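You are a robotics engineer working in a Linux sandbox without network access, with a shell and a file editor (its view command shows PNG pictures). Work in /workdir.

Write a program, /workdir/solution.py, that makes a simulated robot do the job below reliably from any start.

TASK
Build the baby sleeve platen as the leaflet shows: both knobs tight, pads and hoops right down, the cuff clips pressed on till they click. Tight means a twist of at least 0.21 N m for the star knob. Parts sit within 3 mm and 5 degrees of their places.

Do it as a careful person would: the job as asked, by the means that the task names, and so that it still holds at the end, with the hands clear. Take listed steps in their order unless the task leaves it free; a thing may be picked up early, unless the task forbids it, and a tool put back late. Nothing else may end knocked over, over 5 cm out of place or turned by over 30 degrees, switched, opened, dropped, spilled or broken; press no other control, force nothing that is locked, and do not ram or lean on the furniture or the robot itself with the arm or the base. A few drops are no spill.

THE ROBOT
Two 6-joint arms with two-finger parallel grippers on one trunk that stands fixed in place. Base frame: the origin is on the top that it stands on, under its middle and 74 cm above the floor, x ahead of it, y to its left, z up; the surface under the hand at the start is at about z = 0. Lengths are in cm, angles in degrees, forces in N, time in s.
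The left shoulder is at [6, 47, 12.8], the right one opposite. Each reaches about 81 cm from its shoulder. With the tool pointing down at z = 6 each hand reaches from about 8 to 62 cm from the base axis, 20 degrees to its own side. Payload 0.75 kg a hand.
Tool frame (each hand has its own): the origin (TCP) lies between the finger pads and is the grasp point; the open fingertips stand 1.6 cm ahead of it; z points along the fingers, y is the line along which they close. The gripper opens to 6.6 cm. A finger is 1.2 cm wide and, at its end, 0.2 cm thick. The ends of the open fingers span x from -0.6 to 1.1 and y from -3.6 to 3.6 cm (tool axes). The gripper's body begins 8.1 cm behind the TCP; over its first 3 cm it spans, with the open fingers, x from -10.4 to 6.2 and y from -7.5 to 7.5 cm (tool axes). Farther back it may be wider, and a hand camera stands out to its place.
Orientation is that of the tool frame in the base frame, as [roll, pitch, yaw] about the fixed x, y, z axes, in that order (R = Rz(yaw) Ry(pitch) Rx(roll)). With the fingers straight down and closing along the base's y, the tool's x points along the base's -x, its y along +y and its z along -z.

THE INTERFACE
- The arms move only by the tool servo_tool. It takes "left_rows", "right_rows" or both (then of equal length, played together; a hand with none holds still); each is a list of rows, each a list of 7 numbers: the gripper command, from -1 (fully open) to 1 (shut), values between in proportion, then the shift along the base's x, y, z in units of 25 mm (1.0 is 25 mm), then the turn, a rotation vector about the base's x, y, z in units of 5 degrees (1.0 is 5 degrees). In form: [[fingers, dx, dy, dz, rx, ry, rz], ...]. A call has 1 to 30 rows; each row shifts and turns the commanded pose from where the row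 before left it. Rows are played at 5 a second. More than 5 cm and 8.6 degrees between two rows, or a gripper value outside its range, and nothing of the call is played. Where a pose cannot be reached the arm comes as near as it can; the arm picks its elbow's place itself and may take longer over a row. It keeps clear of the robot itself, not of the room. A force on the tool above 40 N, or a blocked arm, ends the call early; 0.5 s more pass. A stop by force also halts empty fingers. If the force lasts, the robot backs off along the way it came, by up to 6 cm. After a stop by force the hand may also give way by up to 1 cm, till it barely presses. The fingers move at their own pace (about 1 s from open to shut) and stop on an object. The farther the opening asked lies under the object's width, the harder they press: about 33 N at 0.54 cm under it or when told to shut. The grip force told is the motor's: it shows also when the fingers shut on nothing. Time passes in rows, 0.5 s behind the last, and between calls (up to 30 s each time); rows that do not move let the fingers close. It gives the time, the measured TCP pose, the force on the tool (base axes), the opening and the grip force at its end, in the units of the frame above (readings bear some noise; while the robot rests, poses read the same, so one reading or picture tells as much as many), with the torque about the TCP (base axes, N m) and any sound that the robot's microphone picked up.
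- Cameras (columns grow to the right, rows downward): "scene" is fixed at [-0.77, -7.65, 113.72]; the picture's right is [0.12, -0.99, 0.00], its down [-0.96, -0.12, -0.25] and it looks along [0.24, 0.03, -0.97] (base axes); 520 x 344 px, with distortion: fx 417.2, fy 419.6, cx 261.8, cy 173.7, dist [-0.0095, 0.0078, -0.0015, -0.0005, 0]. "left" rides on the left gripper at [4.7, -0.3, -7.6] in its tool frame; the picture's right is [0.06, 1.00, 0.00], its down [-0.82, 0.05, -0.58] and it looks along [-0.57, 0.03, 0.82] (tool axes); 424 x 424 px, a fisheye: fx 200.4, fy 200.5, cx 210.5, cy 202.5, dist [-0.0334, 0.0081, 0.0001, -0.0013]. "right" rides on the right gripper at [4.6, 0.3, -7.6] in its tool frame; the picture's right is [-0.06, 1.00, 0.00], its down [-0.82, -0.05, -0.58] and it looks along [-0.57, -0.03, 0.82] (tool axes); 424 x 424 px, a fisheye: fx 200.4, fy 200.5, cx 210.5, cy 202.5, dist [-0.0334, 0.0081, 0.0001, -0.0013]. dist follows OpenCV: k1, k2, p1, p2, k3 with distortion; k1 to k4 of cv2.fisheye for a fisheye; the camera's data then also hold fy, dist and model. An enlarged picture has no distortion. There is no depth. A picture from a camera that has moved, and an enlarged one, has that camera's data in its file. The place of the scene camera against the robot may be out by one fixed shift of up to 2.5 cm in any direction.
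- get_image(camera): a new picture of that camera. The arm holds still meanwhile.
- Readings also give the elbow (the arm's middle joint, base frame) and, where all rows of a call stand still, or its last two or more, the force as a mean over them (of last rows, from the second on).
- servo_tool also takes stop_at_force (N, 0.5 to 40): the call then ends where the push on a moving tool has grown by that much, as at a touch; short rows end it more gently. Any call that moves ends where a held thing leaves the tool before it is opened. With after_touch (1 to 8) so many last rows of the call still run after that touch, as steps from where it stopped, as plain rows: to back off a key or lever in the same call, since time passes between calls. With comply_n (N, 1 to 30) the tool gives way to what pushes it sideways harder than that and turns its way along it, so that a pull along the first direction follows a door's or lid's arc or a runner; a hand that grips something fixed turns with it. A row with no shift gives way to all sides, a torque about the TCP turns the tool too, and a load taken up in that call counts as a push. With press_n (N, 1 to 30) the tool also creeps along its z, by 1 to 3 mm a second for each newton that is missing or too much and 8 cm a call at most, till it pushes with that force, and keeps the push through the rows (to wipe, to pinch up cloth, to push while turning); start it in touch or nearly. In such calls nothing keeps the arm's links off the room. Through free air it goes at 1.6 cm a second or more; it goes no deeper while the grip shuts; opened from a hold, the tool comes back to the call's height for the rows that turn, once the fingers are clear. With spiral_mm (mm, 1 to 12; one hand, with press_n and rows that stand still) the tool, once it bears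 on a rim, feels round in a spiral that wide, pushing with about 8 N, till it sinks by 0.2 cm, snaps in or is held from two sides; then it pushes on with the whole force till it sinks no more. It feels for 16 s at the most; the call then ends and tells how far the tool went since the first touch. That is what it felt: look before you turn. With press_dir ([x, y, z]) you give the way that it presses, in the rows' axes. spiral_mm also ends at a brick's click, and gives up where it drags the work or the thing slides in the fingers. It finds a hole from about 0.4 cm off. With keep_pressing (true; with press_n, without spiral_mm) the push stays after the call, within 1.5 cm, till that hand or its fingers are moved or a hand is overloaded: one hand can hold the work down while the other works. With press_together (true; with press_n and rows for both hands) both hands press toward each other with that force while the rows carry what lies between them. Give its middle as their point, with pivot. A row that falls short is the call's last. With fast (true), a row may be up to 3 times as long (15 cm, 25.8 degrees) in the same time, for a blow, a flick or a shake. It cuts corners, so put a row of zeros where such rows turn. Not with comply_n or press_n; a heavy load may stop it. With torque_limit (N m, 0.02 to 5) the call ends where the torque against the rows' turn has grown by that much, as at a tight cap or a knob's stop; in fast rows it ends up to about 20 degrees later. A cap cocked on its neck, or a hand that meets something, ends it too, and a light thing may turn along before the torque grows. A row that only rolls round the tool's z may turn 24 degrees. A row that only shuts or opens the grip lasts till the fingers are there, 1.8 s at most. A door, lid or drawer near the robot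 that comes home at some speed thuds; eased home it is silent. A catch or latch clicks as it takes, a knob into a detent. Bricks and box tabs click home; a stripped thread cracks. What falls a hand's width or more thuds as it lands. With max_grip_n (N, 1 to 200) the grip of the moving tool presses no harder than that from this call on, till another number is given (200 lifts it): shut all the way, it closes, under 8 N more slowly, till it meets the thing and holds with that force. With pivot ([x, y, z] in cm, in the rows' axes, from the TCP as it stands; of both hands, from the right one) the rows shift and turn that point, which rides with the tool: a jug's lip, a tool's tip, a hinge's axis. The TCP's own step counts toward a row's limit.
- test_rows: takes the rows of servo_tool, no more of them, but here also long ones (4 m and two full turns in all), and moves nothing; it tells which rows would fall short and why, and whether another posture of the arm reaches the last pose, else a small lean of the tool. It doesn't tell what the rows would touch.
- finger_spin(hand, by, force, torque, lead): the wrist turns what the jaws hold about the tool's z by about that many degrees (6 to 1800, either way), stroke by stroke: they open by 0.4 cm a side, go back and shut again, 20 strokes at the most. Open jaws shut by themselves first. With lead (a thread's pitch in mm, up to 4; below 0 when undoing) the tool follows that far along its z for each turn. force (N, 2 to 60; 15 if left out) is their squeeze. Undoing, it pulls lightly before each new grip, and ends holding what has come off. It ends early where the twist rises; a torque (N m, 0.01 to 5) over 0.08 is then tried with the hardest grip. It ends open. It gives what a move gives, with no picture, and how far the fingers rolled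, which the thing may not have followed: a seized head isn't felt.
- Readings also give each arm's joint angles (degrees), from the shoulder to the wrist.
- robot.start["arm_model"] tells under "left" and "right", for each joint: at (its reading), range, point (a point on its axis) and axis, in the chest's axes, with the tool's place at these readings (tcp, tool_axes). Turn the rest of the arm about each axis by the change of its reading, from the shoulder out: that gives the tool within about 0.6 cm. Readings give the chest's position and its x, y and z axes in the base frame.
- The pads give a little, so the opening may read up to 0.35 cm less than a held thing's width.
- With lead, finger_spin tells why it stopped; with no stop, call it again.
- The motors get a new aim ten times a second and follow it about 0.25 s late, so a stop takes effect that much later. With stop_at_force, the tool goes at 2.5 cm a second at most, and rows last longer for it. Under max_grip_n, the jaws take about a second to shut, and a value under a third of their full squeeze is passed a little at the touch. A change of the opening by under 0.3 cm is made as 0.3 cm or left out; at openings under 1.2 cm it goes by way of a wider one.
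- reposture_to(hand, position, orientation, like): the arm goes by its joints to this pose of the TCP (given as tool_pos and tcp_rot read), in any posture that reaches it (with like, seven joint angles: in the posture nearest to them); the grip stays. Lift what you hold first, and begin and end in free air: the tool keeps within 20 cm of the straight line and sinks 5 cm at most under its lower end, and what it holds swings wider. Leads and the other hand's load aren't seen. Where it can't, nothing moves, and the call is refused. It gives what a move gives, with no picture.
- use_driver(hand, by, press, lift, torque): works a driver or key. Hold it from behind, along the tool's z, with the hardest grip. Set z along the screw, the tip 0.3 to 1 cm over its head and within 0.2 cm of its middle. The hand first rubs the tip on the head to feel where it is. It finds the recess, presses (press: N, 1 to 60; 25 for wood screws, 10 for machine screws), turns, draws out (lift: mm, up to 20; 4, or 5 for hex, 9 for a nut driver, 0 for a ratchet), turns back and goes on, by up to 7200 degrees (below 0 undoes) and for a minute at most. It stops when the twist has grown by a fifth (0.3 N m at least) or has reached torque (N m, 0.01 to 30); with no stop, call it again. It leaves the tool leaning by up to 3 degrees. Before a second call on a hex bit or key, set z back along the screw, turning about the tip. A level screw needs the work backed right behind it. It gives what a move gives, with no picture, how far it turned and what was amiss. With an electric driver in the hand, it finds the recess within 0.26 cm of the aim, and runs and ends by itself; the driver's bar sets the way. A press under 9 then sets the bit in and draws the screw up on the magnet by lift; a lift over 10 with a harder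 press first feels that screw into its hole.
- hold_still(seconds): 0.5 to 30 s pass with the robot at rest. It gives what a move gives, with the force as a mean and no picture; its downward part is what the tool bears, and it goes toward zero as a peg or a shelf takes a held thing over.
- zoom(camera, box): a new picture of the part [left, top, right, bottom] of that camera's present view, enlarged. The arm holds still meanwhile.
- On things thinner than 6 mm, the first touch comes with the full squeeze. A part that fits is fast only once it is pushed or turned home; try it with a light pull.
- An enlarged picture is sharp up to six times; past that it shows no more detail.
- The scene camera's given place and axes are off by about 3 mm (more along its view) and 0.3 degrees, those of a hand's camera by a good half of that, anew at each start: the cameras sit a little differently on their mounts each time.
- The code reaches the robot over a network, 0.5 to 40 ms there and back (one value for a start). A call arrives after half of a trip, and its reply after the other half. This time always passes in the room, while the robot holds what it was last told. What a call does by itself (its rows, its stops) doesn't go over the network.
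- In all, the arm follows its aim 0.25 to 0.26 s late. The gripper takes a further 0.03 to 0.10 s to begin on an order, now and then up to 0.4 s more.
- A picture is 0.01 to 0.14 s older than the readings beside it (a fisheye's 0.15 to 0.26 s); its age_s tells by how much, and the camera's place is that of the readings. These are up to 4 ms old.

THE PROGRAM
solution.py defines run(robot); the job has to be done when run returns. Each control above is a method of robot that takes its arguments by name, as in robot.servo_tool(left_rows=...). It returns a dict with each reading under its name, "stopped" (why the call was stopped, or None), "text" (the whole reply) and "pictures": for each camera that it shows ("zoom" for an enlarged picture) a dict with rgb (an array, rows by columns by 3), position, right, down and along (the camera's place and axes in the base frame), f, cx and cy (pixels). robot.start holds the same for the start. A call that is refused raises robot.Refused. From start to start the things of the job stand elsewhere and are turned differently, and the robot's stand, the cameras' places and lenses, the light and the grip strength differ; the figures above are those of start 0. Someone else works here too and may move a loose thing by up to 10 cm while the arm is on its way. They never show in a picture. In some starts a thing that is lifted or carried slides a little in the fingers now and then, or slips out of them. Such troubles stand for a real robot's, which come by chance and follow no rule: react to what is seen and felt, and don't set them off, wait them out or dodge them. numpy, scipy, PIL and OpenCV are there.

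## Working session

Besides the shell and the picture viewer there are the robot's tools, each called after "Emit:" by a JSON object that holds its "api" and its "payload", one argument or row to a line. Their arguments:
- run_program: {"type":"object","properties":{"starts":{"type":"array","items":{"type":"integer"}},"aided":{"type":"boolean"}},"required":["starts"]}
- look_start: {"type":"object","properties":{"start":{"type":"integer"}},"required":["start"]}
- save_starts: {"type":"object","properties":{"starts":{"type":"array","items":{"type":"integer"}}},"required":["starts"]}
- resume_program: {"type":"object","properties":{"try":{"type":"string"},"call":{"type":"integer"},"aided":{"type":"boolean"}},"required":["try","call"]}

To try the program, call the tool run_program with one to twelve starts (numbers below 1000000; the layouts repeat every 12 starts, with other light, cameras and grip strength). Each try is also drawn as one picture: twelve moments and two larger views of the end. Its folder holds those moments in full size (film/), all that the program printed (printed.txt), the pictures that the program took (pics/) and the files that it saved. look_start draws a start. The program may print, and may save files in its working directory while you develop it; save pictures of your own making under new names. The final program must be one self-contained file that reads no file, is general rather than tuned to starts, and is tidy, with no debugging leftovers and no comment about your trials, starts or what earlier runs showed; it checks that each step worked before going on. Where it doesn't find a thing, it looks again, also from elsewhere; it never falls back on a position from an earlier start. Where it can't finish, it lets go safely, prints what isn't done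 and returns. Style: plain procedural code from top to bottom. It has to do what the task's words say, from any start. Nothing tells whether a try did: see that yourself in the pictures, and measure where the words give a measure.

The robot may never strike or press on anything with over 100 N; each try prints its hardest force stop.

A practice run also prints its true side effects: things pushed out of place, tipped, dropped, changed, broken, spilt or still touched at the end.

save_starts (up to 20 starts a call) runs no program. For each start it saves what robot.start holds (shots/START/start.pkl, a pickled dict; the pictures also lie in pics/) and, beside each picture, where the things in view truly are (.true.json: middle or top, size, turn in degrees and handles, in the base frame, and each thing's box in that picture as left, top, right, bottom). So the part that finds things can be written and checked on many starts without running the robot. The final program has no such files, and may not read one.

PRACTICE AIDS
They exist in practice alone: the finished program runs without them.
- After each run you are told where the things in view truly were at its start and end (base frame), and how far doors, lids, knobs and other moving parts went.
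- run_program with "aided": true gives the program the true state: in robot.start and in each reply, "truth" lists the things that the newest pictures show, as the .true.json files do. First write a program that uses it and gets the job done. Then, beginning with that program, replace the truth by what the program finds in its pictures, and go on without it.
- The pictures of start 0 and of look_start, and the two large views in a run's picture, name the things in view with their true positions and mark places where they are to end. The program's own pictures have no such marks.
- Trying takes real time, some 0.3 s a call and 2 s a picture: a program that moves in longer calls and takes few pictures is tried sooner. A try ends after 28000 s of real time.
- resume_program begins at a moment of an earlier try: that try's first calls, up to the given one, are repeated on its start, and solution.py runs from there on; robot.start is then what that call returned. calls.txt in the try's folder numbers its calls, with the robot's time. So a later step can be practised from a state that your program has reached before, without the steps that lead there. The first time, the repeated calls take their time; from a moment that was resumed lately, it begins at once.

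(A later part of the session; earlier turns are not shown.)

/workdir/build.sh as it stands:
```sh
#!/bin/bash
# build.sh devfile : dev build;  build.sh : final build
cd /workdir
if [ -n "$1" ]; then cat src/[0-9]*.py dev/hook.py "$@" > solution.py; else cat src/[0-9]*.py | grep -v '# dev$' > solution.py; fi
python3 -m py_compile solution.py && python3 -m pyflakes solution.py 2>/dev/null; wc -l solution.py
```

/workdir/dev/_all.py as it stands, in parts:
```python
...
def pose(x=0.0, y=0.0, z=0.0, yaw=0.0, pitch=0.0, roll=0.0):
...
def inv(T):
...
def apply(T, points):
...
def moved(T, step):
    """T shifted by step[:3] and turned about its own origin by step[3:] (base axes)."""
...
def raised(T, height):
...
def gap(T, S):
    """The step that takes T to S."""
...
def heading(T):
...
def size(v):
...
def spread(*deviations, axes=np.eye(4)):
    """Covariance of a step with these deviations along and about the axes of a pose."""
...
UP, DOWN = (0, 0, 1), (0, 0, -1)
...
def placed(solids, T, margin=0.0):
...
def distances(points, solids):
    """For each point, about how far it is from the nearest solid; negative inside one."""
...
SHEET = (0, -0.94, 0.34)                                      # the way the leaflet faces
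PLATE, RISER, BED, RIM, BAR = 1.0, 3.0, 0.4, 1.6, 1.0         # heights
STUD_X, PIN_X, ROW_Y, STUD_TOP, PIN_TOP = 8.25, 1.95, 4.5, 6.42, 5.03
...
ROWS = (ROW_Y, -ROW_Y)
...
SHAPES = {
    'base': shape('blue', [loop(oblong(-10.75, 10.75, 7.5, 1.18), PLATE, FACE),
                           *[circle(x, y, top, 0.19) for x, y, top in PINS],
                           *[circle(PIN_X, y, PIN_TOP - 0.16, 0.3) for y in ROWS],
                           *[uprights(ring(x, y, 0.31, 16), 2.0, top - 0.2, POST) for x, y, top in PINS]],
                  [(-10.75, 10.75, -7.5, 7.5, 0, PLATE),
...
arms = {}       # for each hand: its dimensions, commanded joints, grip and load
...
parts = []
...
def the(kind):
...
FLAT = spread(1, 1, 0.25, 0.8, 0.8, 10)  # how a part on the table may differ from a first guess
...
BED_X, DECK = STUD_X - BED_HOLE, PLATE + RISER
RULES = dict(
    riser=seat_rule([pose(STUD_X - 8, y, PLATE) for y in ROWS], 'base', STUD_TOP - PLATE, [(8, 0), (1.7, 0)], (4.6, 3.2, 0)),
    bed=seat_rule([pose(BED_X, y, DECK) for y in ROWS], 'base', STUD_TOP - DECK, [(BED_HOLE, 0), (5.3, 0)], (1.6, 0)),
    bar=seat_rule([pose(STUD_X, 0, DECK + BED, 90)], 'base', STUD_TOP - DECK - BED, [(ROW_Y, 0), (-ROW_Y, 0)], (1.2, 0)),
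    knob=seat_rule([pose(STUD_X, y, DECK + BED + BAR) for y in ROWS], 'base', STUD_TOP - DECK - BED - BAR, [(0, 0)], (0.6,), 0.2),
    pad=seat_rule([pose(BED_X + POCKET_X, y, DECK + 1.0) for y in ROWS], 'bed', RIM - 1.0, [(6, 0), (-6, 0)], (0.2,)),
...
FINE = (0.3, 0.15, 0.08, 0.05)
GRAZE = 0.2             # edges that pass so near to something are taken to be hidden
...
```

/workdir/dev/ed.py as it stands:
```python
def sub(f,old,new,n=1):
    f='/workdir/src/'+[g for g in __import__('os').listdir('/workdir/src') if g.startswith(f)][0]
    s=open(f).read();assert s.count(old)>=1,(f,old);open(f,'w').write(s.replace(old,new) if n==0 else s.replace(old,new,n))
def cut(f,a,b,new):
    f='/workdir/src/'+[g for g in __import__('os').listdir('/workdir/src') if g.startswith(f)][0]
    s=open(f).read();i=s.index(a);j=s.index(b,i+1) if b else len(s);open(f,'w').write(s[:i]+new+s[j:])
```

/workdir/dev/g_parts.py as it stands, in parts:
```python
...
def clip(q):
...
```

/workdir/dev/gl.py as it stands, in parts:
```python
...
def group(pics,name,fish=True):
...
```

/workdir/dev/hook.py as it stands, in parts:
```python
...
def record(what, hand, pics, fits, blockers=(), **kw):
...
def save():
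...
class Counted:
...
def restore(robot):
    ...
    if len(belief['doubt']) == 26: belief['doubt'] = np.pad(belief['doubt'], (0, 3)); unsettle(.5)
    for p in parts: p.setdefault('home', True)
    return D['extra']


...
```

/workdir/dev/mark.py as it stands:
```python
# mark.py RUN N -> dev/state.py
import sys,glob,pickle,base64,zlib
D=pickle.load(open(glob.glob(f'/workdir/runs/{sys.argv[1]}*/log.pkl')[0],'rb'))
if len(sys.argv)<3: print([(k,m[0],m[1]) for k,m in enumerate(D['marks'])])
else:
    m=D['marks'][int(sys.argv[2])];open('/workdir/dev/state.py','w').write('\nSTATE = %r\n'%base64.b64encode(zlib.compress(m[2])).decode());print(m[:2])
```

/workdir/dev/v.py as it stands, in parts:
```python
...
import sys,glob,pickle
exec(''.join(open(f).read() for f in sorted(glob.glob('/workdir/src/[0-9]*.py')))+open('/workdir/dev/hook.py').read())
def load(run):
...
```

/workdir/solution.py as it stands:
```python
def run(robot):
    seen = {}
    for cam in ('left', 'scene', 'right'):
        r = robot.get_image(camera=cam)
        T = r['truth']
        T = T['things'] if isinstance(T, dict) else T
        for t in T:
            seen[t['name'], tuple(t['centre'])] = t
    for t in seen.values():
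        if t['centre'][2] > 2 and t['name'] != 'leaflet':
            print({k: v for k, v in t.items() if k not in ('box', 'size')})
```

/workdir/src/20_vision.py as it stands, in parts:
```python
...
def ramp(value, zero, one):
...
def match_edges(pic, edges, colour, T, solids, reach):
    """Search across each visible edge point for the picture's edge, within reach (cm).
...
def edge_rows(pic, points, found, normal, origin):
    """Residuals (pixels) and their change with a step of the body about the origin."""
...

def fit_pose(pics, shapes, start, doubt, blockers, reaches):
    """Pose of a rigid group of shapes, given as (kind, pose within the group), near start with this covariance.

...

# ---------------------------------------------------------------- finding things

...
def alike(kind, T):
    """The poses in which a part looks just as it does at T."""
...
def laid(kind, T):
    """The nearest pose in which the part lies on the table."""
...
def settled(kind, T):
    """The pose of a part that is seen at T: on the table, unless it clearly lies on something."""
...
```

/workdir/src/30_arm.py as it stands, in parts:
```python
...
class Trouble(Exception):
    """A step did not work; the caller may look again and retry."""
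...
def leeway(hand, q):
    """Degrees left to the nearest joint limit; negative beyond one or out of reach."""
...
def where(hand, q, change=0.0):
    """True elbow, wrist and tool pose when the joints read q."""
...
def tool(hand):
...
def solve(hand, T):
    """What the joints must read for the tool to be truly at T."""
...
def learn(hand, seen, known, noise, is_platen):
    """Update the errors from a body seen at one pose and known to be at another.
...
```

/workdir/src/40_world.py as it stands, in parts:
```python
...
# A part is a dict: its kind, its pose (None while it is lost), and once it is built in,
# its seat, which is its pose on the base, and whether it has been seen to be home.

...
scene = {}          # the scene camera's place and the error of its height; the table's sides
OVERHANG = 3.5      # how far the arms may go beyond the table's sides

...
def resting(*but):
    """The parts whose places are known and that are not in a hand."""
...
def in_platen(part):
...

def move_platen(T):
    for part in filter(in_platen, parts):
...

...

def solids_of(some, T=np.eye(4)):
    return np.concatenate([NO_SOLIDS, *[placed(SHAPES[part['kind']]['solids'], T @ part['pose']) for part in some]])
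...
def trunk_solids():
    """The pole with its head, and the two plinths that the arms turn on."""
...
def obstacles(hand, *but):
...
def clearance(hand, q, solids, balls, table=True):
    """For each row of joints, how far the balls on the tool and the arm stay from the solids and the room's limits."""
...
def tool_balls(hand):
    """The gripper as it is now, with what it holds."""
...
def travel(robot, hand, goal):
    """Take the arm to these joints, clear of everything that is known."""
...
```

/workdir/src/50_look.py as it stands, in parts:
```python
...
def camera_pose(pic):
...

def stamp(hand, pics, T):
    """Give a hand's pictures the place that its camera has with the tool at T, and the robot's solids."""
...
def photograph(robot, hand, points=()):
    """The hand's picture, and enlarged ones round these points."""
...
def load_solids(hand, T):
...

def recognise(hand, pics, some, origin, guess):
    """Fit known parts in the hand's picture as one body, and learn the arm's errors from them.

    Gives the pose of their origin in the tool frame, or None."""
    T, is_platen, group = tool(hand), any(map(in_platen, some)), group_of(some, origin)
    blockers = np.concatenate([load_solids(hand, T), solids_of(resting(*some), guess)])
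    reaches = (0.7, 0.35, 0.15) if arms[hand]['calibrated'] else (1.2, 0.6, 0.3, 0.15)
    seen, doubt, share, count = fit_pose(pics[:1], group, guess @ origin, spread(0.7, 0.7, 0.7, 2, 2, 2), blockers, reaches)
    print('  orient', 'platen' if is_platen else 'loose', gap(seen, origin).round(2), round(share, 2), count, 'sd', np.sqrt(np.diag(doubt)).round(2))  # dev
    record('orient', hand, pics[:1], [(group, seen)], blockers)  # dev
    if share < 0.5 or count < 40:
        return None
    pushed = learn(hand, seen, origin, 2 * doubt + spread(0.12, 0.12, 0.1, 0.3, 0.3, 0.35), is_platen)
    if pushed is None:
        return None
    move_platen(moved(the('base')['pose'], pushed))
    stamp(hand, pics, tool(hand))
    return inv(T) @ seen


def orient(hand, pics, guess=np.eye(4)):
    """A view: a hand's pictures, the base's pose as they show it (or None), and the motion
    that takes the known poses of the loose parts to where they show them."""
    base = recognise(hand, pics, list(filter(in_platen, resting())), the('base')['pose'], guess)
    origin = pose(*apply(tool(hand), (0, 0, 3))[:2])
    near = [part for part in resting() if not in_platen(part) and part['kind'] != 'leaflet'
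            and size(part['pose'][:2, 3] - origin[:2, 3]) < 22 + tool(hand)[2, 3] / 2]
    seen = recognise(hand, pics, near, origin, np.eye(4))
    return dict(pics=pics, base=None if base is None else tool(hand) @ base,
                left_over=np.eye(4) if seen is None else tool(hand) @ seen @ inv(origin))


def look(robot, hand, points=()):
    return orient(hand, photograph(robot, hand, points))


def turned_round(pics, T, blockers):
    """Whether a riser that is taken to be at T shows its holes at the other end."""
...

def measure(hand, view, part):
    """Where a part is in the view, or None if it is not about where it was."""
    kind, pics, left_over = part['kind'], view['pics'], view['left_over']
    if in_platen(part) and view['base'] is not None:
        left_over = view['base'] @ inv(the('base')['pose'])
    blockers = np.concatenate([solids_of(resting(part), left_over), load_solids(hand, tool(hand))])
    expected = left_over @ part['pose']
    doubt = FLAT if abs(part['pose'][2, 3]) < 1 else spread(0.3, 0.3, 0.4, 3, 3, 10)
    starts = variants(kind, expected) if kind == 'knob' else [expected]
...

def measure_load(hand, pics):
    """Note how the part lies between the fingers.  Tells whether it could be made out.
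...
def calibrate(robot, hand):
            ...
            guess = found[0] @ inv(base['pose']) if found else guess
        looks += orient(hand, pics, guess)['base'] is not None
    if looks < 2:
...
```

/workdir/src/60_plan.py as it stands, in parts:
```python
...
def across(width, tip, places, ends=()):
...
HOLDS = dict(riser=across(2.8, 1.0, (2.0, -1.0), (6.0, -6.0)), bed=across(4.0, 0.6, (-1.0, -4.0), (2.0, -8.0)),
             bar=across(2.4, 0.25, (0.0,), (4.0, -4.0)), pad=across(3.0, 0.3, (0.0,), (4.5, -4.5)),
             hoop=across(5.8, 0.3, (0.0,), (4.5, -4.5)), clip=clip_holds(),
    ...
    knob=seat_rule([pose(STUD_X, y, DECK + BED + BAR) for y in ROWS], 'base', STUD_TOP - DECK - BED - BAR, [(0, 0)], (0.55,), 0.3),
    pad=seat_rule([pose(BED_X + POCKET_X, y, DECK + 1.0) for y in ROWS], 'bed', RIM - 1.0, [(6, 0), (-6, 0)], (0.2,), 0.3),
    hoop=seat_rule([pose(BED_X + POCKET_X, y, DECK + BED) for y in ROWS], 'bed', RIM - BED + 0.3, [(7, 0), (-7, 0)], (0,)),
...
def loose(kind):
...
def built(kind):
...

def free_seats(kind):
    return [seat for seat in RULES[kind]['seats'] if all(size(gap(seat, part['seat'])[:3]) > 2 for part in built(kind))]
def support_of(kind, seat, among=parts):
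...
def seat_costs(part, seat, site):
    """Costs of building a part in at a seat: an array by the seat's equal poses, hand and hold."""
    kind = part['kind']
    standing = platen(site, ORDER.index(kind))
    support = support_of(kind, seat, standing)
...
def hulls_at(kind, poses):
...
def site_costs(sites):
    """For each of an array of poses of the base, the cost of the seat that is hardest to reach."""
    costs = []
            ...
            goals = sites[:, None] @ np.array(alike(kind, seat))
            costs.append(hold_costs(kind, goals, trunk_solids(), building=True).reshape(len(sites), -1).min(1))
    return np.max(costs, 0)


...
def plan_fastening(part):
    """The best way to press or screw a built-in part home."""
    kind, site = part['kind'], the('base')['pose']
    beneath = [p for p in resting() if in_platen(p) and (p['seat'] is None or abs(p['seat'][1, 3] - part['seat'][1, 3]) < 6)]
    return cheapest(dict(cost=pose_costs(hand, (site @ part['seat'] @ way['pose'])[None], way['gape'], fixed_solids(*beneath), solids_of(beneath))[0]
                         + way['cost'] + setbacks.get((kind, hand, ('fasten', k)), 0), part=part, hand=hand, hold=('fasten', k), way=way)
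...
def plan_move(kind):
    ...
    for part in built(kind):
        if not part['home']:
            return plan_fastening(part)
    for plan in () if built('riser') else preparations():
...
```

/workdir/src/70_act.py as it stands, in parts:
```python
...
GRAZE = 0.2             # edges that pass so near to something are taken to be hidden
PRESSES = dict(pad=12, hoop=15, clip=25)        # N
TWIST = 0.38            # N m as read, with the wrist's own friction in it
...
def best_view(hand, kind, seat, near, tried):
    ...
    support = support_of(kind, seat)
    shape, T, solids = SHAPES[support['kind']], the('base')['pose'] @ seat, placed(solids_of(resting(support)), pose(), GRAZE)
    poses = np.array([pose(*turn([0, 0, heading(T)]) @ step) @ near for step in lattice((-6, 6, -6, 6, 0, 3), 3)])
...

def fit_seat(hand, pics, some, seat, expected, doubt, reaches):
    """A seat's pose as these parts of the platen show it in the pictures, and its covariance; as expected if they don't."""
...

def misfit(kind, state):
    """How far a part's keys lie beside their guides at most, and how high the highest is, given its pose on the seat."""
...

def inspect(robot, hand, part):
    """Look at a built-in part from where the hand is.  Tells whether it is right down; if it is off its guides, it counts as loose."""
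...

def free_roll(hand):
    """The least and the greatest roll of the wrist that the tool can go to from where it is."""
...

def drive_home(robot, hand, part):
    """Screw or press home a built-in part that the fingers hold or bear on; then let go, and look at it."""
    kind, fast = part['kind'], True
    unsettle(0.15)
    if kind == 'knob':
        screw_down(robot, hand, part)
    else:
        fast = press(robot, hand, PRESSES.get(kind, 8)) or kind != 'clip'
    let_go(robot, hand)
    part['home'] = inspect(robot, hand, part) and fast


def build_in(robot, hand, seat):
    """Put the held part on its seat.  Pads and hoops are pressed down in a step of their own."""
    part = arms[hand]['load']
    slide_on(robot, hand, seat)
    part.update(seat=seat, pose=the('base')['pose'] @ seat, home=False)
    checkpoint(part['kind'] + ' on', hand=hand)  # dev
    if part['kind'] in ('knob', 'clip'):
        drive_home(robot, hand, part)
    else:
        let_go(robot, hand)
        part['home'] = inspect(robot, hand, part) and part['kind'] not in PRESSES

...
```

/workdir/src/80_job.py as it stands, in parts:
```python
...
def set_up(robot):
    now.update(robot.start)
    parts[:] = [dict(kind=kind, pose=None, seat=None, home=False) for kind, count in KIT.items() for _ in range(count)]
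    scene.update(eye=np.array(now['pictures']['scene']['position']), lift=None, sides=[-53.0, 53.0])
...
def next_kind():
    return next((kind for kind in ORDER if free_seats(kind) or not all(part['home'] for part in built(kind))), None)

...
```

View /workdir/m.png

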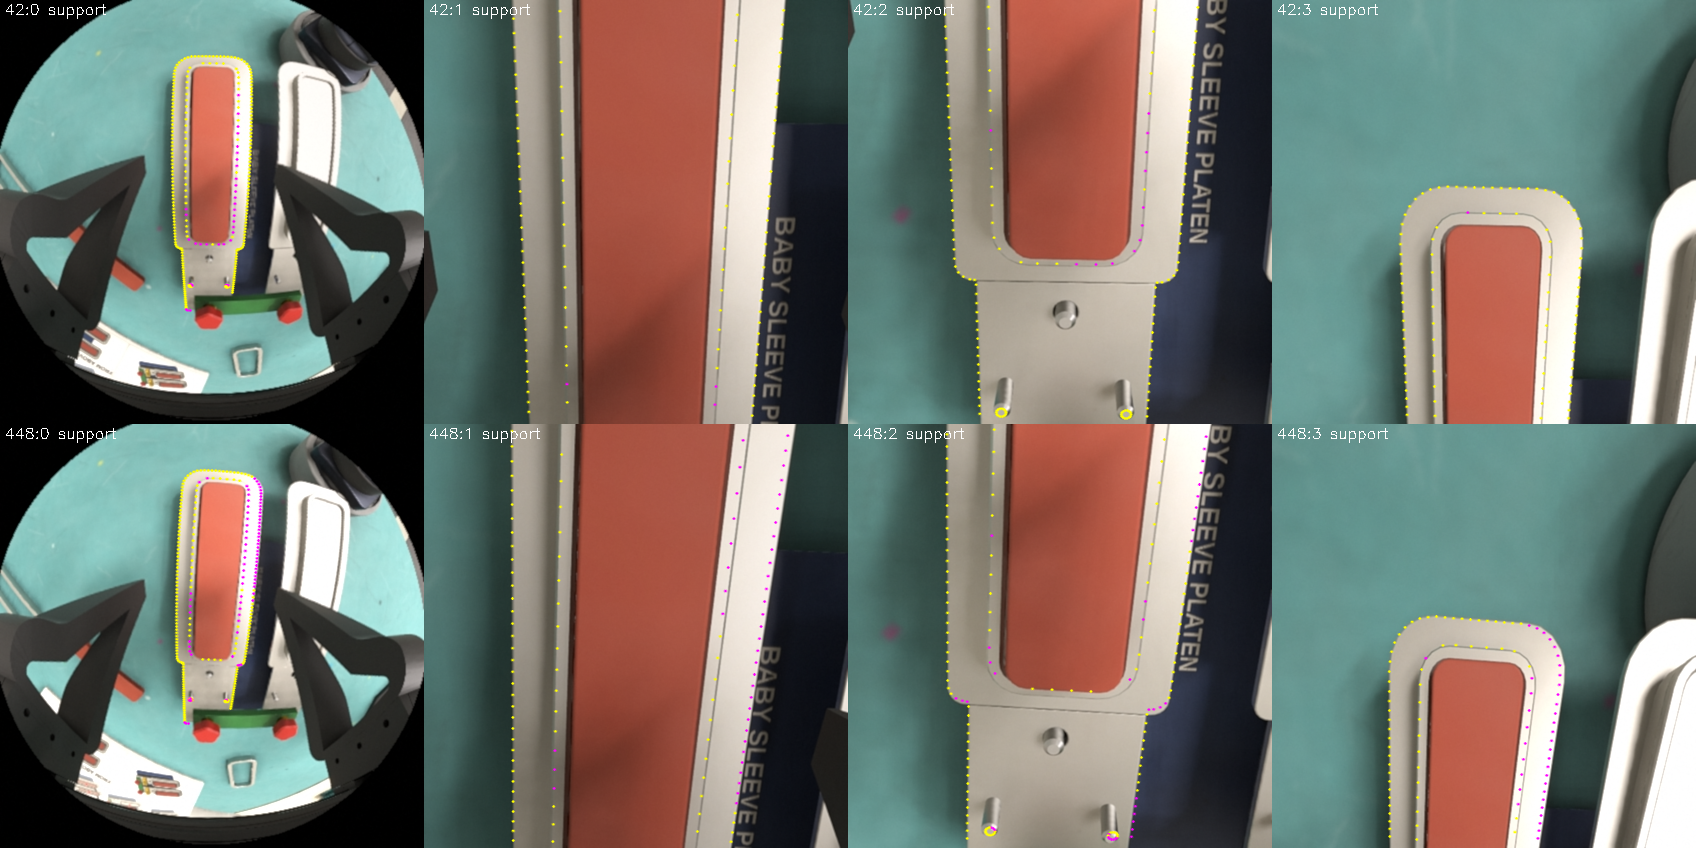

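View /workdir/m2.png

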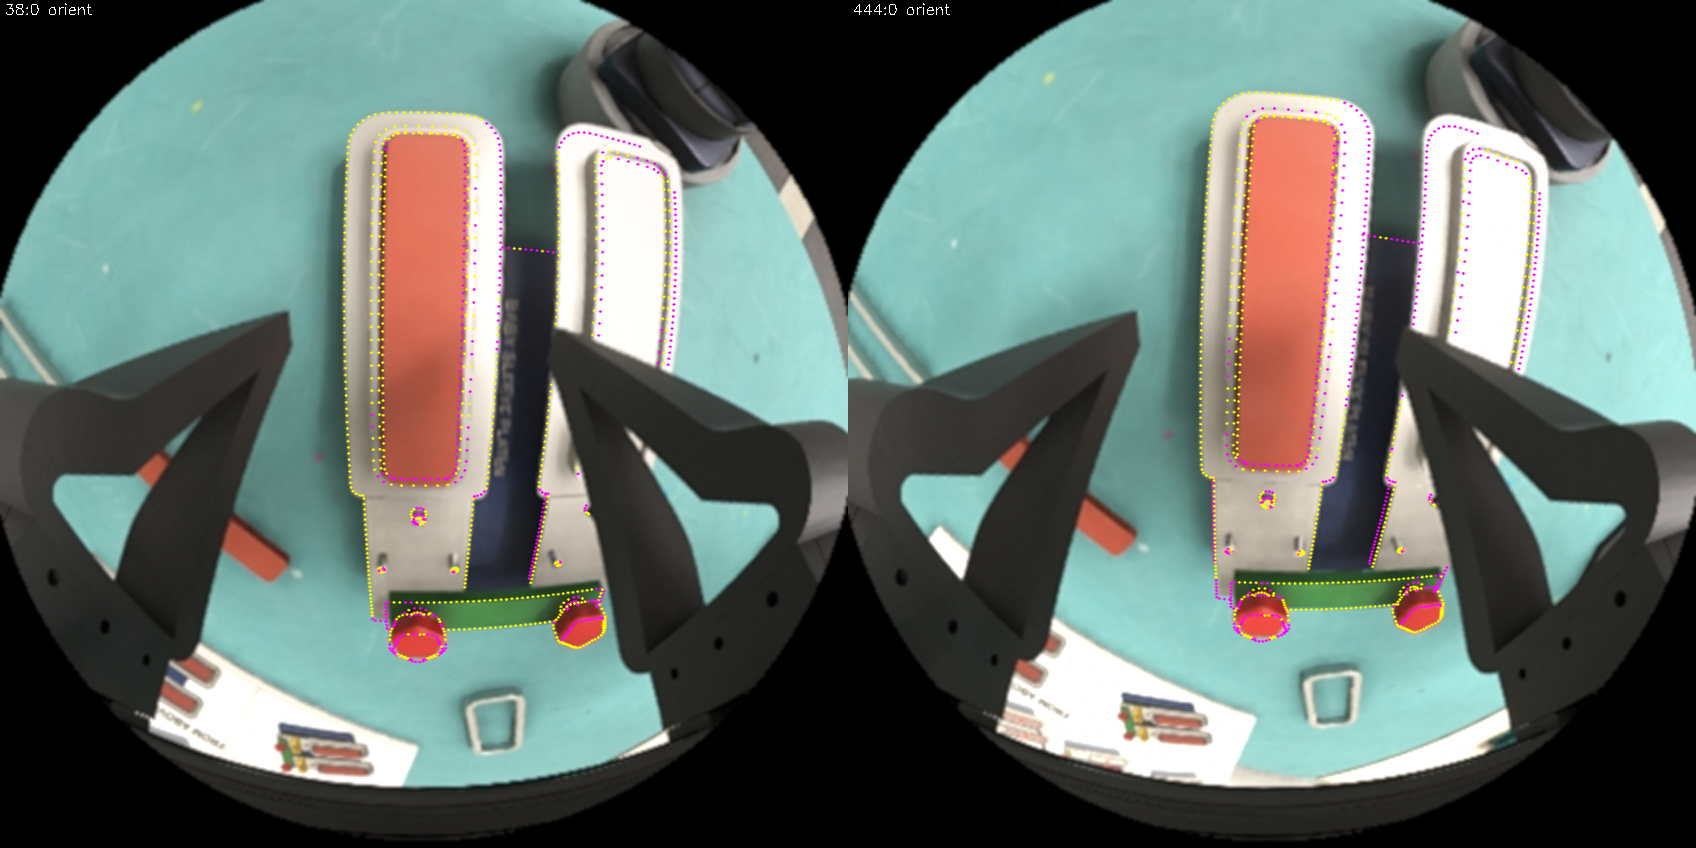

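```bash
cd /workdir && rm -rf dev/src_ctx5 && cp -r src dev/src_ctx5 && python3 - <<'E'
exec(open('dev/ed.py').read())
cut('20','def fit_pose(','# ---------------------------------------------------------------- finding things','''def fit_bodies(pics, bodies, start, doubt, blockers, reaches):
    """Pose of a group of bodies, near start with this covariance.

    A body is a list of (kind, pose within the group), and the covariance of its play against
    the group.  Gives the pose, its covariance, the share and the number of the visible edge
    points that agree with it, and the step that each body has made within its play."""
    stiff, blockers = np.linalg.inv(doubt), np.reshape(blockers, (-1, 6, 4))
    shapes = [(k, SHAPES[kind], S) for k, (body, _) in enumerate(bodies) for kind, S in body]
    plays = np.reshape([play for _, play in bodies], (-1, 6, 6))
    T, steps = start.copy(), np.zeros((len(bodies), 6))
    for reach in reaches:
        own = [placed(shape['solids'], moved(T, steps[k]) @ S, -0.03) for k, shape, S in shapes]
        matches, visible = [], 0
        for pic, (k, shape, S) in itertools.product(pics, shapes):
            edges, solids = shape['edges'], np.concatenate([pic['robot'], blockers, *own])
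            index, found, normal, scale, ok = match_edges(pic, edges, shape['colour'], moved(T, steps[k]) @ S, solids, reach)
            visible += len(index)
            if ok.any():
                matches.append((k, pic, apply(S, edges[index[ok], :3]), found[ok], normal[ok], scale[ok]))
        if not matches:
            return T, doubt, 0.0, 0, steps
        for tighten in (0.5, 0.3, 0.2, 0.12):
            firmness, pull, count = np.zeros_like(plays), np.zeros_like(steps), 0
            for k, pic, points, found, normal, scale in matches:
                miss, rows = edge_rows(pic, apply(moved(T, steps[k]), points), found, normal, T[:3, 3])
                noise = np.hypot(0.25, 0.008 * scale)
                width = np.maximum(1.5 * noise, tighten * reach * scale)
                weight = 1 / (1 + (miss / width) ** 2) ** 2 / np.maximum(noise, width / 3) ** 2 / 9
                firmness[k] += rows.T @ (rows * weight[:, None])
                pull[k] += rows.T @ (weight * (miss + rows @ steps[k]))
                count += int(np.sum(np.abs(miss) < np.hypot(0.8, 0.035 * scale)))
            give = np.linalg.inv(np.eye(6) + firmness @ plays)
            firmness, pull = give @ firmness, np.einsum('kij,kj->ki', give, pull)
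            info = stiff + firmness.sum(0)
            step = np.linalg.solve(info, pull.sum(0) + stiff @ gap(T, start))
            T, steps = moved(T, step), np.einsum('kij,kj->ki', plays, pull - firmness @ step)
    return T, np.linalg.inv(info), count / visible, count, steps


def fit_pose(pics, shapes, start, doubt, blockers, reaches):
    """The same for one rigid body, without the steps."""
    return fit_bodies(pics, [(shapes, np.zeros((6, 6)))], start, doubt, blockers, reaches)[:4]


''')
cut('40','def move_platen(','def solids_of(','''def carrier(part):
    """The part that this one moves with: its bed, or else itself."""
    return support_of(part['kind'], part['seat']) if part['seat'] is not None and RULES[part['kind']]['on'] == 'bed' else part


def seat_pose(kind, seat):
    support = support_of(kind, seat)
    return support['pose'] @ (seat if support['seat'] is None else inv(support['seat']) @ seat)


def move_platen(T):
    """Note the base's pose, and with it that of all that is built in."""
    the('base')['pose'] = T
    for part in (part for kind in ORDER for part in built(kind)):
        pivot = RULES[part['kind']]['keys'].mean(0)
        part['pose'] = None if T is None else seat_pose(part['kind'], part['seat']) @ pose(*pivot, part['sway']) @ pose(*-pivot)


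def group_of(some, origin):
    return [(part['kind'], inv(origin) @ part['pose']) for part in some]


def bodies_of(some, origin):
    """Parts as bodies for a fit, one for each part; those that are built in can sway about their guides."""
    bodies = []
    for part in some:
        sway = np.zeros(6)
        if part['seat'] is not None:
            pivot = apply(part['pose'], RULES[part['kind']]['keys'].mean(0))
            sway = SWAY / 2 * np.r_[np.radians(np.cross(UP, origin[:3, 3] - pivot)), UP]
        bodies.append((group_of([p for p in some if carrier(p) is part], origin), np.outer(sway, sway)))
    return bodies


''')
sub('40','OVERHANG = 3.5 ','SWAY = 1.3          # how far a part can turn on its pins\nOVERHANG = 3.5 ')
sub('40',"# its seat, which is its pose on the base, and whether it has been seen to be home.","# its seat, which is its pose on the base, its sway there, and whether it has been seen to be home.")
cut('50','def recognise(','def look(','''def recognise(hand, pics, some, origin, guess):
    """Fit known parts in the hand's picture as one group, and learn the arm's errors from them.

    Gives the pose of their origin in the tool frame, or None."""
    T, is_platen, bodies = tool(hand), any(map(in_platen, some)), bodies_of(some, origin)
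    blockers = np.concatenate([load_solids(hand, T), solids_of(resting(*some), guess)])
    reaches = (0.7, 0.35, 0.15) if arms[hand]['calibrated'] else (1.2, 0.6, 0.3, 0.15)
    seen, doubt, share, count, steps = fit_bodies(pics[:1], bodies, guess @ origin, spread(0.7, 0.7, 0.7, 2, 2, 2), blockers, reaches)
    print('  orient', 'platen' if is_platen else 'loose', gap(seen, origin).round(2), round(share, 2), count, 'sd', np.sqrt(np.diag(doubt)).round(2), [round(p['sway'] + s[5], 1) for p, s in zip(some, steps) if p['kind'] == 'bed' and is_platen])  # dev
    record('orient', hand, pics[:1], [(b[0], moved(seen, s)) for b, s in zip(bodies, steps)], blockers)  # dev
    if share < 0.5 or count < 40:
        return None
    pushed = learn(hand, seen, origin, 2 * doubt + spread(0.12, 0.12, 0.1, 0.3, 0.3, 0.35), is_platen)
    if pushed is None:
        return None
    for part, step in zip(some, steps):
        part['sway'] = float(np.clip(part['sway'] + step[5], -SWAY, SWAY))
    move_platen(moved(the('base')['pose'], pushed))
    stamp(hand, pics, tool(hand))
    return inv(T) @ seen


def orient(hand, pics, guess=np.eye(4)):
    """A view: a hand's pictures, and the motions that take the known poses to where they show things:
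    one for the platen (None if it isn't made out), and one for the loose parts."""
    base = recognise(hand, pics, list(filter(in_platen, resting())), the('base')['pose'], guess)
    origin = pose(*apply(tool(hand), (0, 0, 3))[:2])
    near = [part for part in resting() if not in_platen(part) and part['kind'] != 'leaflet'
            and size(part['pose'][:2, 3] - origin[:2, 3]) < 22 + tool(hand)[2, 3] / 2]
    seen = recognise(hand, pics, near, origin, np.eye(4))
    return dict(pics=pics, platen=None if base is None else tool(hand) @ base @ inv(the('base')['pose']),
                left_over=np.eye(4) if seen is None else tool(hand) @ seen @ inv(origin))


''')
sub('50','''    if in_platen(part) and view['base'] is not None:
        left_over = view['base'] @ inv(the('base')['pose'])''','''    if (in_platen(part) or perched(part)) and view['platen'] is not None:
        left_over = view['platen']''')
sub('50',"guess)['base'] is not None","guess)['platen'] is not None")
sub('50',"doubt = FLAT if abs(part['pose'][2, 3]) < 1 else spread(0.3, 0.3, 0.4, 3, 3, 10)","doubt = spread(0.3, 0.3, 0.2, 1.5, 1.5, 10) if part['seat'] is not None or perched(part) else FLAT")
sub('40','def carrier(part)','''def perched(part):
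    """Whether a loose part lies on something instead of on the table."""
    return part['seat'] is None and not np.allclose(laid(part['kind'], part['pose']), part['pose'], atol=0.01)


def carrier(part)''')
sub('50','''def stamp(hand, pics, T):''','''def carried_over(pic, T):
    """The picture as it would have been taken with everything moved by T."""
    right, down, along, position = (T @ camera_pose(pic))[:3].T
    return dict(pic, right=right, down=down, along=along, position=position, robot=placed(pic['robot'], T))


def stamp(hand, pics, T):''')
sub('60',"y, DECK + 1.0) for y in ROWS], 'bed', RIM - 1.0, [(6, 0), (-6, 0)], (0.2,), 0.3)","y, DECK + FLOOR) for y in ROWS], 'bed', RIM - FLOOR, [(6, 0), (-6, 0)], (0,), 0.3)")
sub('10',"PLATE, RISER, BED, RIM, BAR = 1.0, 3.0, 0.4, 1.6, 1.0         # heights","PLATE, RISER, BAR = 1.0, 3.0, 1.0                             # heights of parts\nBED, FLOOR, RIM = 0.4, 1.2, 1.6                               # of a bed's flange, and its pocket's floor and rim")
sub('60',"pad=across(3.0, 0.3,","pad=across(3.0, 0.4,")
sub('60','''            costs.append(hold_costs(kind, goals, trunk_solids(), building=True).reshape(len(sites), -1).min(1))
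    return np.max(costs, 0)''','''            costs.append(hold_costs(kind, goals, trunk_solids(), building=True).reshape(len(sites), -1).min(1))
    room = distances(hulls_at('bed', sites[:, None] @ np.array(RULES['bed']['seats'])), trunk_solids()).min((1, 2))
    return np.max(costs, 0) + np.where(room > 1.0, 4 * ramp(room, 2.5, 1.0), np.inf)''')
sub('60','"""For each of an array of poses of the base, the cost of the seat that is hardest to reach."""','"""For each of an array of poses of the base, the cost of the seat that is hardest to reach, and of beds near the trunk."""')
sub('70',"support['kind']], the('base')['pose'] @ seat, placed","support['kind']], seat_pose(kind, seat), placed")
cut('70','def fit_seat(','def misfit(','''def fit_seat(hand, pics, some, known, expected, doubt, reaches):
    """A seat's pose as these parts of the platen show it in the pictures, and its covariance; as expected if they don't."""
    blockers = np.concatenate([placed(solids_of(resting(*some)), expected @ inv(known), GRAZE), load_solids(hand, tool(hand))])
    bodies = bodies_of(some, known) if len(some) > 1 else [(group_of(some, known), np.zeros((6, 6)))]
    seen, found, share, count, _ = fit_bodies(pics, bodies, expected, doubt, blockers, reaches)
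    record('support', hand, pics, [(group_of(some, known), seen)], blockers)  # dev
    print('  support', len(some), gap(expected, seen).round(2), round(share, 2), count, np.sqrt(np.diag(found)).round(2))  # dev
    return (seen, found) if share > 0.5 and count > 25 else (expected, doubt)


def seat_in_view(hand, view, kind, seat, *but):
    """A seat's pose in a view that shows the platen, and its covariance: by the whole platen, then by the seat's guides."""
    known = seat_pose(kind, seat)
    seen, doubt = fit_seat(hand, view['pics'], list(filter(in_platen, resting(*but))), known, view['platen'] @ known,
                           spread(0.2, 0.2, 0.15, 0.5, 0.5, 0.8), FINE[:3])
    play = spread(0.06, 0.15 if RULES[kind]['on'] == 'bed' else 0.06, 0.04, 0.2, 0.2, 0.5, axes=seen)
    return fit_seat(hand, view['pics'], [support_of(kind, seat)], known, seen, doubt + play, FINE if RULES[kind]['on'] == 'bed' else FINE[1:])


def sight_seat(robot, hand, kind, seat, tried):
    """Look at a seat from where it shows best.  Gives its pose as seen, and the covariance."""
    part = arms[hand]['load']
    for _ in range(3):
        known = seat_pose(kind, seat)
        tried.append(best_view(hand, kind, seat, raised(known, RULES[kind]['entry'] + 3.5) @ inv(part['grip']), tried))
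        travel(robot, hand, solve(hand, tried[-1]))
        view = look(robot, hand, [*guides(kind, known), *key_points(part, tool(hand) @ part['grip'])])
        check_load(hand, view['pics'])
        if view['platen'] is not None:
            return seat_in_view(hand, view, kind, seat)
    raise Trouble("can't make out the seat of the %s" % kind)


def sight_again(robot, hand, seat, seen, doubt):
    """Look at the held part and its seat once more, after a short move.  Gives the seat's pose and covariance."""
    part = arms[hand]['load']
    kind = part['kind']
    pics = photograph(robot, hand, [*guides(kind, seen), *key_points(part, tool(hand) @ part['grip'])])
    check_load(hand, pics)
    doubt = doubt + spread(0.04, 0.04, 0.04, 0.1, 0.1, 0.1)
    return fit_seat(hand, pics, [support_of(kind, seat)], seat_pose(kind, seat), seen, doubt, FINE[1:])


''')
cut('70','def inspect(','def free_roll(','''def both_sides(hand, T):
    """Joints for two looks at a thing at T, from either side of where the hand is."""
    for side in (1, -1):
        steps = side * np.array([(0, 5, 0), (3, 4, 0), (-3, 4, 0), (0, 3, 0), (4, 0, 0), (0, 0, 0)])
        q = solve(hand, np.array([pose(*T[:3, :3] @ step) @ tool(hand) for step in steps]))
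        good = (leeway(hand, q) > 1) & (clearance(hand, q, obstacles(hand), tool_balls(hand)) > 1.5)
        yield q[np.r_[good[:-1], True].argmax()]


def inspect(robot, hand, part):
    """Look at a built-in part from two sides.  Tells whether it is right down; if it is off its guides, it counts as loose."""
    kind, seat, pics = part['kind'], part['seat'], []
    for q in list(both_sides(hand, part['pose'])):
        travel(robot, hand, q)
        view = look(robot, hand, key_points(part, part['pose']))
        if view['platen'] is not None:
            onto_seat = inv(seat_in_view(hand, view, kind, seat, part)[0])
            pics += [carried_over(pic, onto_seat) for pic in view['pics']]
    known = seat_pose(kind, seat)
    state, share = fit_part(pics, kind, inv(known) @ part['pose'], spread(0.3, 0.3, 0.4, 3, 3, 10), solids_of(resting(part), inv(known)))
    record('inspect', hand, pics, [([(kind, pose())], state)], solids_of(resting(part), inv(known)))  # dev
    if share < 0.5:
        return False
    beside, above = misfit(kind, state)
    if beside > 0.4 or above > RULES[kind]['entry'] + 0.3:
        part.update(seat=None, pose=known @ state)
    elif kind == 'knob':
        part['seat'] = seat @ pose(yaw=heading(state))
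    return beside < 0.25 and above < 0.18


''')
cut('50','def measure(hand','def measure_load(','''def fit_part(pics, kind, expected, doubt, blockers):
    """A part's pose near the expected one, and the share of its edges that agree."""
    starts = [expected @ pose(yaw=yaw) for yaw in ((0, 24, -24) if kind == 'knob' else (0,))]
    T, _, share, count = max((fit_pose(pics, [(kind, pose())], S, doubt, blockers, (0.9, 0.5, 0.25, 0.12, 0.07)) for S in starts),
                             key=lambda fit: fit[2])
    print('  measure', kind, gap(expected, T).round(2), round(share, 2), count)  # dev
    return min(alike(kind, T), key=lambda S: size(gap(S, expected)[3:])), share * (count >= 25)


def measure(hand, view, part):
    """Where a part is in the view, or None if it is not about where it was."""
    kind, pics, left_over = part['kind'], view['pics'], view['left_over']
    if (in_platen(part) or perched(part)) and view['platen'] is not None:
        left_over = view['platen']
    blockers = np.concatenate([solids_of(resting(part), left_over), load_solids(hand, tool(hand))])
    doubt = spread(0.3, 0.3, 0.2, 1.5, 1.5, 10) if part['seat'] is not None or perched(part) else FLAT
    T, share = fit_part(pics, kind, left_over @ part['pose'], doubt, blockers)
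    record('measure', hand, pics, [([(kind, pose())], T)], blockers)  # dev
    if share < 0.55:
        return None
    if not in_platen(part):
        part['pose'] = settled(kind, inv(left_over) @ T)
        if kind == 'riser' and turned_round(pics, T, blockers):
            part['pose'] = part['pose'] @ pose(yaw=180)
            raise Trouble('the riser lies the other way round')
    return T


''')
sub('70',"part.update(seat=seat, pose=the('base')['pose'] @ seat, home=False)","part.update(seat=seat, pose=seat_pose(part['kind'], seat), sway=0.0, home=False)")
sub('70','''    if part['kind'] in ('knob', 'clip'):
        drive_home(robot, hand, part)
    else:
        let_go(robot, hand)
        part['home'] = inspect(robot, hand, part) and part['kind'] not in PRESSES''','''    drive_home(robot, hand, part)''')
sub('70','"""Put the held part on its seat.  Pads and hoops are pressed down in a step of their own."""','"""Put the held part on its seat, and drive it home."""')
sub('70',"PRESSES = dict(pad=12, hoop=15, clip=25)        # N","PRESSES = dict(hoop=12, clip=25)        # N; the other parts get 6")
sub('70',"PRESSES.get(kind, 8)","PRESSES.get(kind, 6)")
sub('80',"seat=None, home=False)","seat=None, sway=0.0, home=False)")
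sub('60',"(site @ part['seat'] @ way['pose'])[None]","(part['pose'] @ way['pose'])[None]")
sub('60','''    kind, site = part['kind'], the('base')['pose']
    beneath''','''    kind = part['kind']
    beneath''')
E
cat >> dev/hook.py <<'E'


def truths(robot, cam):
    T = robot.get_image(camera=cam).get('truth')
    for t in ((T['things'] if isinstance(T, dict) else T) if T else []):
        if t['name'] != 'leaflet' and (t['centre'][2] > 2 or 'clip' in t['name']):
            print('   TRUE', t['name'], t['centre'], t['yaw'], t['tilt'], t['foot_top_z'])
E
sed -i "s/    for p in parts: p.setdefault('home', True)/    for p in parts: p.setdefault('home', True); p.setdefault('sway', 0.0)/" dev/hook.py
python3 dev/mark.py 028 3
cat > dev/e17.py <<'E'

PATIENCE = 3
def run(robot):
    robot = Counted(robot)
    extra = restore(robot)
    try:
        pad = built('pad')[0]; pad['seat'][2, 3] = 5.2; move_platen(the('base')['pose'])
        pad['home'] = inspect(robot, 'left', pad)
        work(robot)
    finally:
        save()
E
./build.sh dev/state.py dev/e17.py; OMP_NUM_THREADS=1 python3 dev/sim.py 1
```

```text
('pad', 980)
2240 solution.py
1 OK 45s [riser l 27,45 (12)] [pad l 33,36 (14)] RAKE base l 9.0@42 [6.9 5.8 0. ](9) RAKE bed r 7.5@30 [  6.3   3.6 -31.1](5) riserL2 riserR6 bedL3 [bed r 36,-45 (16)] bedR5 barL9 knobL3 knobL3 padL3 padL5 hoopL4 hoopR4 [clip l 27,36 (14)] clipL2 [clip r 36,0 (17)] clipL4
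```

```bash
cd /workdir && python3 - <<'E'
exec(open('dev/ed.py').read())
sub('80',"sway=0.0, home=False)","sway=0.0, home=False, tries=0)")
sub('70',"    kind, fast = part['kind'], True\n","    kind, fast = part['kind'], True\n    part['tries'] += 1\n")
sub('60',"        if not part['home']:\n","        if not finished(part):\n")
sub('60',"def free_seats(kind):",'''def finished(part):
    """Whether a built-in part is home, or has been tried often enough."""
    return part['home'] or part['tries'] >= 3


def free_seats(kind):''')
sub('80',"not all(part['home'] for part in built(kind))","not all(map(finished, built(kind)))")
E
sed -i "s/p.setdefault('sway', 0.0)/p.setdefault('sway', 0.0); p.setdefault('tries', 0)/" dev/hook.py
python3 - <<'E'
exec(open('/workdir/dev/ed.py').read())
sub('70',"    part['home'] = inspect(robot, hand, part) and fast\n","    part['home'] = inspect(robot, hand, part) and fast\n    truths(robot, hand, part['kind'])  # dev\n")
s=open('/workdir/dev/hook.py').read()
s=s.replace("def truths(robot, cam):\n    T = robot.get_image(camera=cam).get('truth')","def truths(robot, cam, kind=''):\n    T = now.get('truth')").replace("if t['name'] != 'leaflet' and (t['centre'][2] > 2 or 'clip' in t['name']):","if kind in t['name'].split()[-1]:")
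open('/workdir/dev/hook.py','w').write(s)
E
./build.sh dev/state.py dev/e17.py
```

```text
2247 solution.py
```

Emit:
{"api": "resume_program", "payload": {
  "try": "028_start1",
  "call": 980,
  "aided": true
}}

```text
start 1: the program ran to its end; ended at 1385 s after 286 calls; force stops 0; side effects: bp bed1 is still touched; picture: runs/032_start1/film.png
truly, at the start (base frame, cm): platen base middle [20.4, 7.0, 3.2], turned 40.0 degrees; bed riser middle [30.4, 33.6, 1.5], turned -103.0 degrees; sleeve bed middle [11.1, 29.4, 0.8], turned 175.0 degrees; bed pad middle [39.2, 15.0, 0.5], turned -90.0 degrees; small hoop middle [43.1, 33.4, 0.7], turned -129.0 degrees; bed riser middle [28.2, -17.7, 1.5], turned -66.0 degrees; sleeve bed middle [11.4, -26.4, 0.8], turned 122.0 degrees; bed pad middle [37.0, -3.4, 0.5], turned -91.0 degrees; small hoop middle [41.3, -23.0, 0.7], turned 93.0 degrees; bridge bar middle [45.5, 0.8, 0.5], turned 163.0 degrees; cuff clip middle [21.4, 50.2, 0.8], turned 50.0 degrees; star knob middle [42.4, 47.5, 1.2], turned -125.0 degrees; cuff clip middle [28.1, -34.9, 0.8], turned 79.0 degrees; leaflet middle [63.1, 10.3, 13.3], turned -90.0 degrees
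truly, at the end (base frame, cm): platen base middle [20.2, 7.4, 3.2], turned 42.0 degrees; bed riser middle [17.5, 10.9, 2.5], turned 42.0 degrees; sleeve bed middle [20.7, 1.9, 4.8], turned 41.0 degrees; bed pad middle [17.4, -1.1, 5.7], turned -139.0 degrees; small hoop middle [11.6, 5.5, 5.4], turned 43.0 degrees; bed riser middle [23.3, 4.2, 2.5], turned 42.0 degrees; sleeve bed middle [14.8, 8.4, 5.1], turned 43.0 degrees; bed pad middle [11.5, 5.5, 6.0], turned -137.0 degrees; small hoop middle [17.4, -1.0, 5.1], turned -138.0 degrees; bridge bar middle [26.3, 13.0, 4.9], turned -138.0 degrees; cuff clip middle [21.4, 50.2, 0.8], turned 50.0 degrees; star knob middle [23.3, 16.3, 6.6], turned 56.0 degrees; star knob middle [29.4, 9.5, 6.6], turned -119.0 degrees; leaflet middle [63.1, 10.3, 13.3], turned -90.0 degrees
-0.06 -0.09] 0.83 251 [0.02 0.02 0.02 0.13 0.12 0.03]
  state [[0.04, 0.01, 0.09], [0.04, -0.03, 0.02]] [ 0.  -0.3  0.1]
  MARK 8 hoop on call 1246
    press [16.28  0.24  6.37]   NOW ["right joints allow a turn about the tool's z of: [140.0, -200.0]"] ([1.2, 1.4, 6.0], [-0.31, -0.02, 0.09], 5.76)
    press [16.28  0.24  6.37]   NOW ["right joints allow a turn about the tool's z of: [140.0, -200.0]"] ([-1.1, -0.7, 7.2], [-0.2, -0.09, 0.02], 5.76)
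    press [16.28  0.24  6.37]   NOW ["right joints allow a turn about the tool's z of: [140.0, -200.0]"] ([-1.5, -1.9, 8.7], [-0.1, -0.19, 0.0], 5.76)
    press [16.28  0.24  6.37]   NOW ["right joints allow a turn about the tool's z of: [140.0, -200.0]"] ([-0.5, -0.9, 8.6], [-0.1, -0.21, 0.02], 5.76)
    press [16.28  0.23  6.38]   NOW ["right joints allow a turn about the tool's z of: [140.0, -200.0]"] ([-0.8, -2.3, -0.9], [0.03, -0.01, -0.01], 5.76)
  travel right [68. 32. 68.  5. 93. 26.] ways 1 room 3.4 2.5
  orient platen [ 0.21 -0.01 -0.08 -1.04 -0.6   0.33] 0.75 893 sd [0.01 0.02 0.01 0.14 0.12 0.13] [np.float64(-1.4), np.float64(-1.7)]
    [rec 120 t=1380 cpu=13]
    surprise 9.6
  orient loose [0. 0. 0. 0. 0. 0.] 0.0 0 sd [0.7 0.7 0.7 2.  2.  2. ] []
    [rec 121 t=1380 cpu=13]
    [rec 122 t=1380 cpu=13]
  support 11 [ 0.    0.01  0.03 -0.21 -0.15  0.03] 0.78 1572 [0.01 0.01 0.01 0.09 0.07 0.07]
    [rec 123 t=1380 cpu=14]
  support 1 [-0.02  0.08 -0.01 -0.14  0.02 -0.39] 0.77 307 [0.02 0.01 0.03 0.15 0.18 0.05]
  travel right [ 71.  49.  37.   6. 106.  31.] ways 1 room 3.4 2.5
  orient platen [ 0.07 -0.06 -0.1  -0.61 -0.49  0.06] 0.72 967 sd [0.01 0.02 0.01 0.13 0.12 0.14] [np.float64(-1.0), np.float64(-1.7)]
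    [rec 124 t=1382 cpu=14]
    surprise 4.3
  orient loose [0. 0. 0. 0. 0. 0.] 0.0 0 sd [0.7 0.7 0.7 2.  2.  2. ] []
    [rec 125 t=1382 cpu=14]
    [rec 126 t=1382 cpu=14]
  support 11 [-0.04  0.06 -0.02 -0.38 -0.38 -0.31] 0.76 1030 [0.02 0.02 0.02 0.1  0.09 0.12]
    [rec 127 t=1382 cpu=14]
  support 1 [ 0.01  0.   -0.   -0.11  0.03 -0.03] 0.8 217 [0.01 0.01 0.03 0.19 0.17 0.06]
  measure hoop [-0.01 -0.02  0.04  0.6   0.37  0.16] 0.72 739
    [rec 128 t=1382 cpu=14]
  state [[-0.01, -0.0, -0.01], [-0.01, -0.04, 0.08]] [0.6 0.4 0.2]
   TRUE small hoop [11.6, 5.5, 5.4] 43.0 1 [4.6, 6.2]
   TRUE small hoop [17.4, -1.0, 5.1] -138.0 0 [4.4, 5.7]
  MARK 9 clip call 1263
Trying again: out of reach
  MARK 10 clip call 1264
Trying again: out of reach
  MARK 11 clip call 1265
Trying again: out of reach
```

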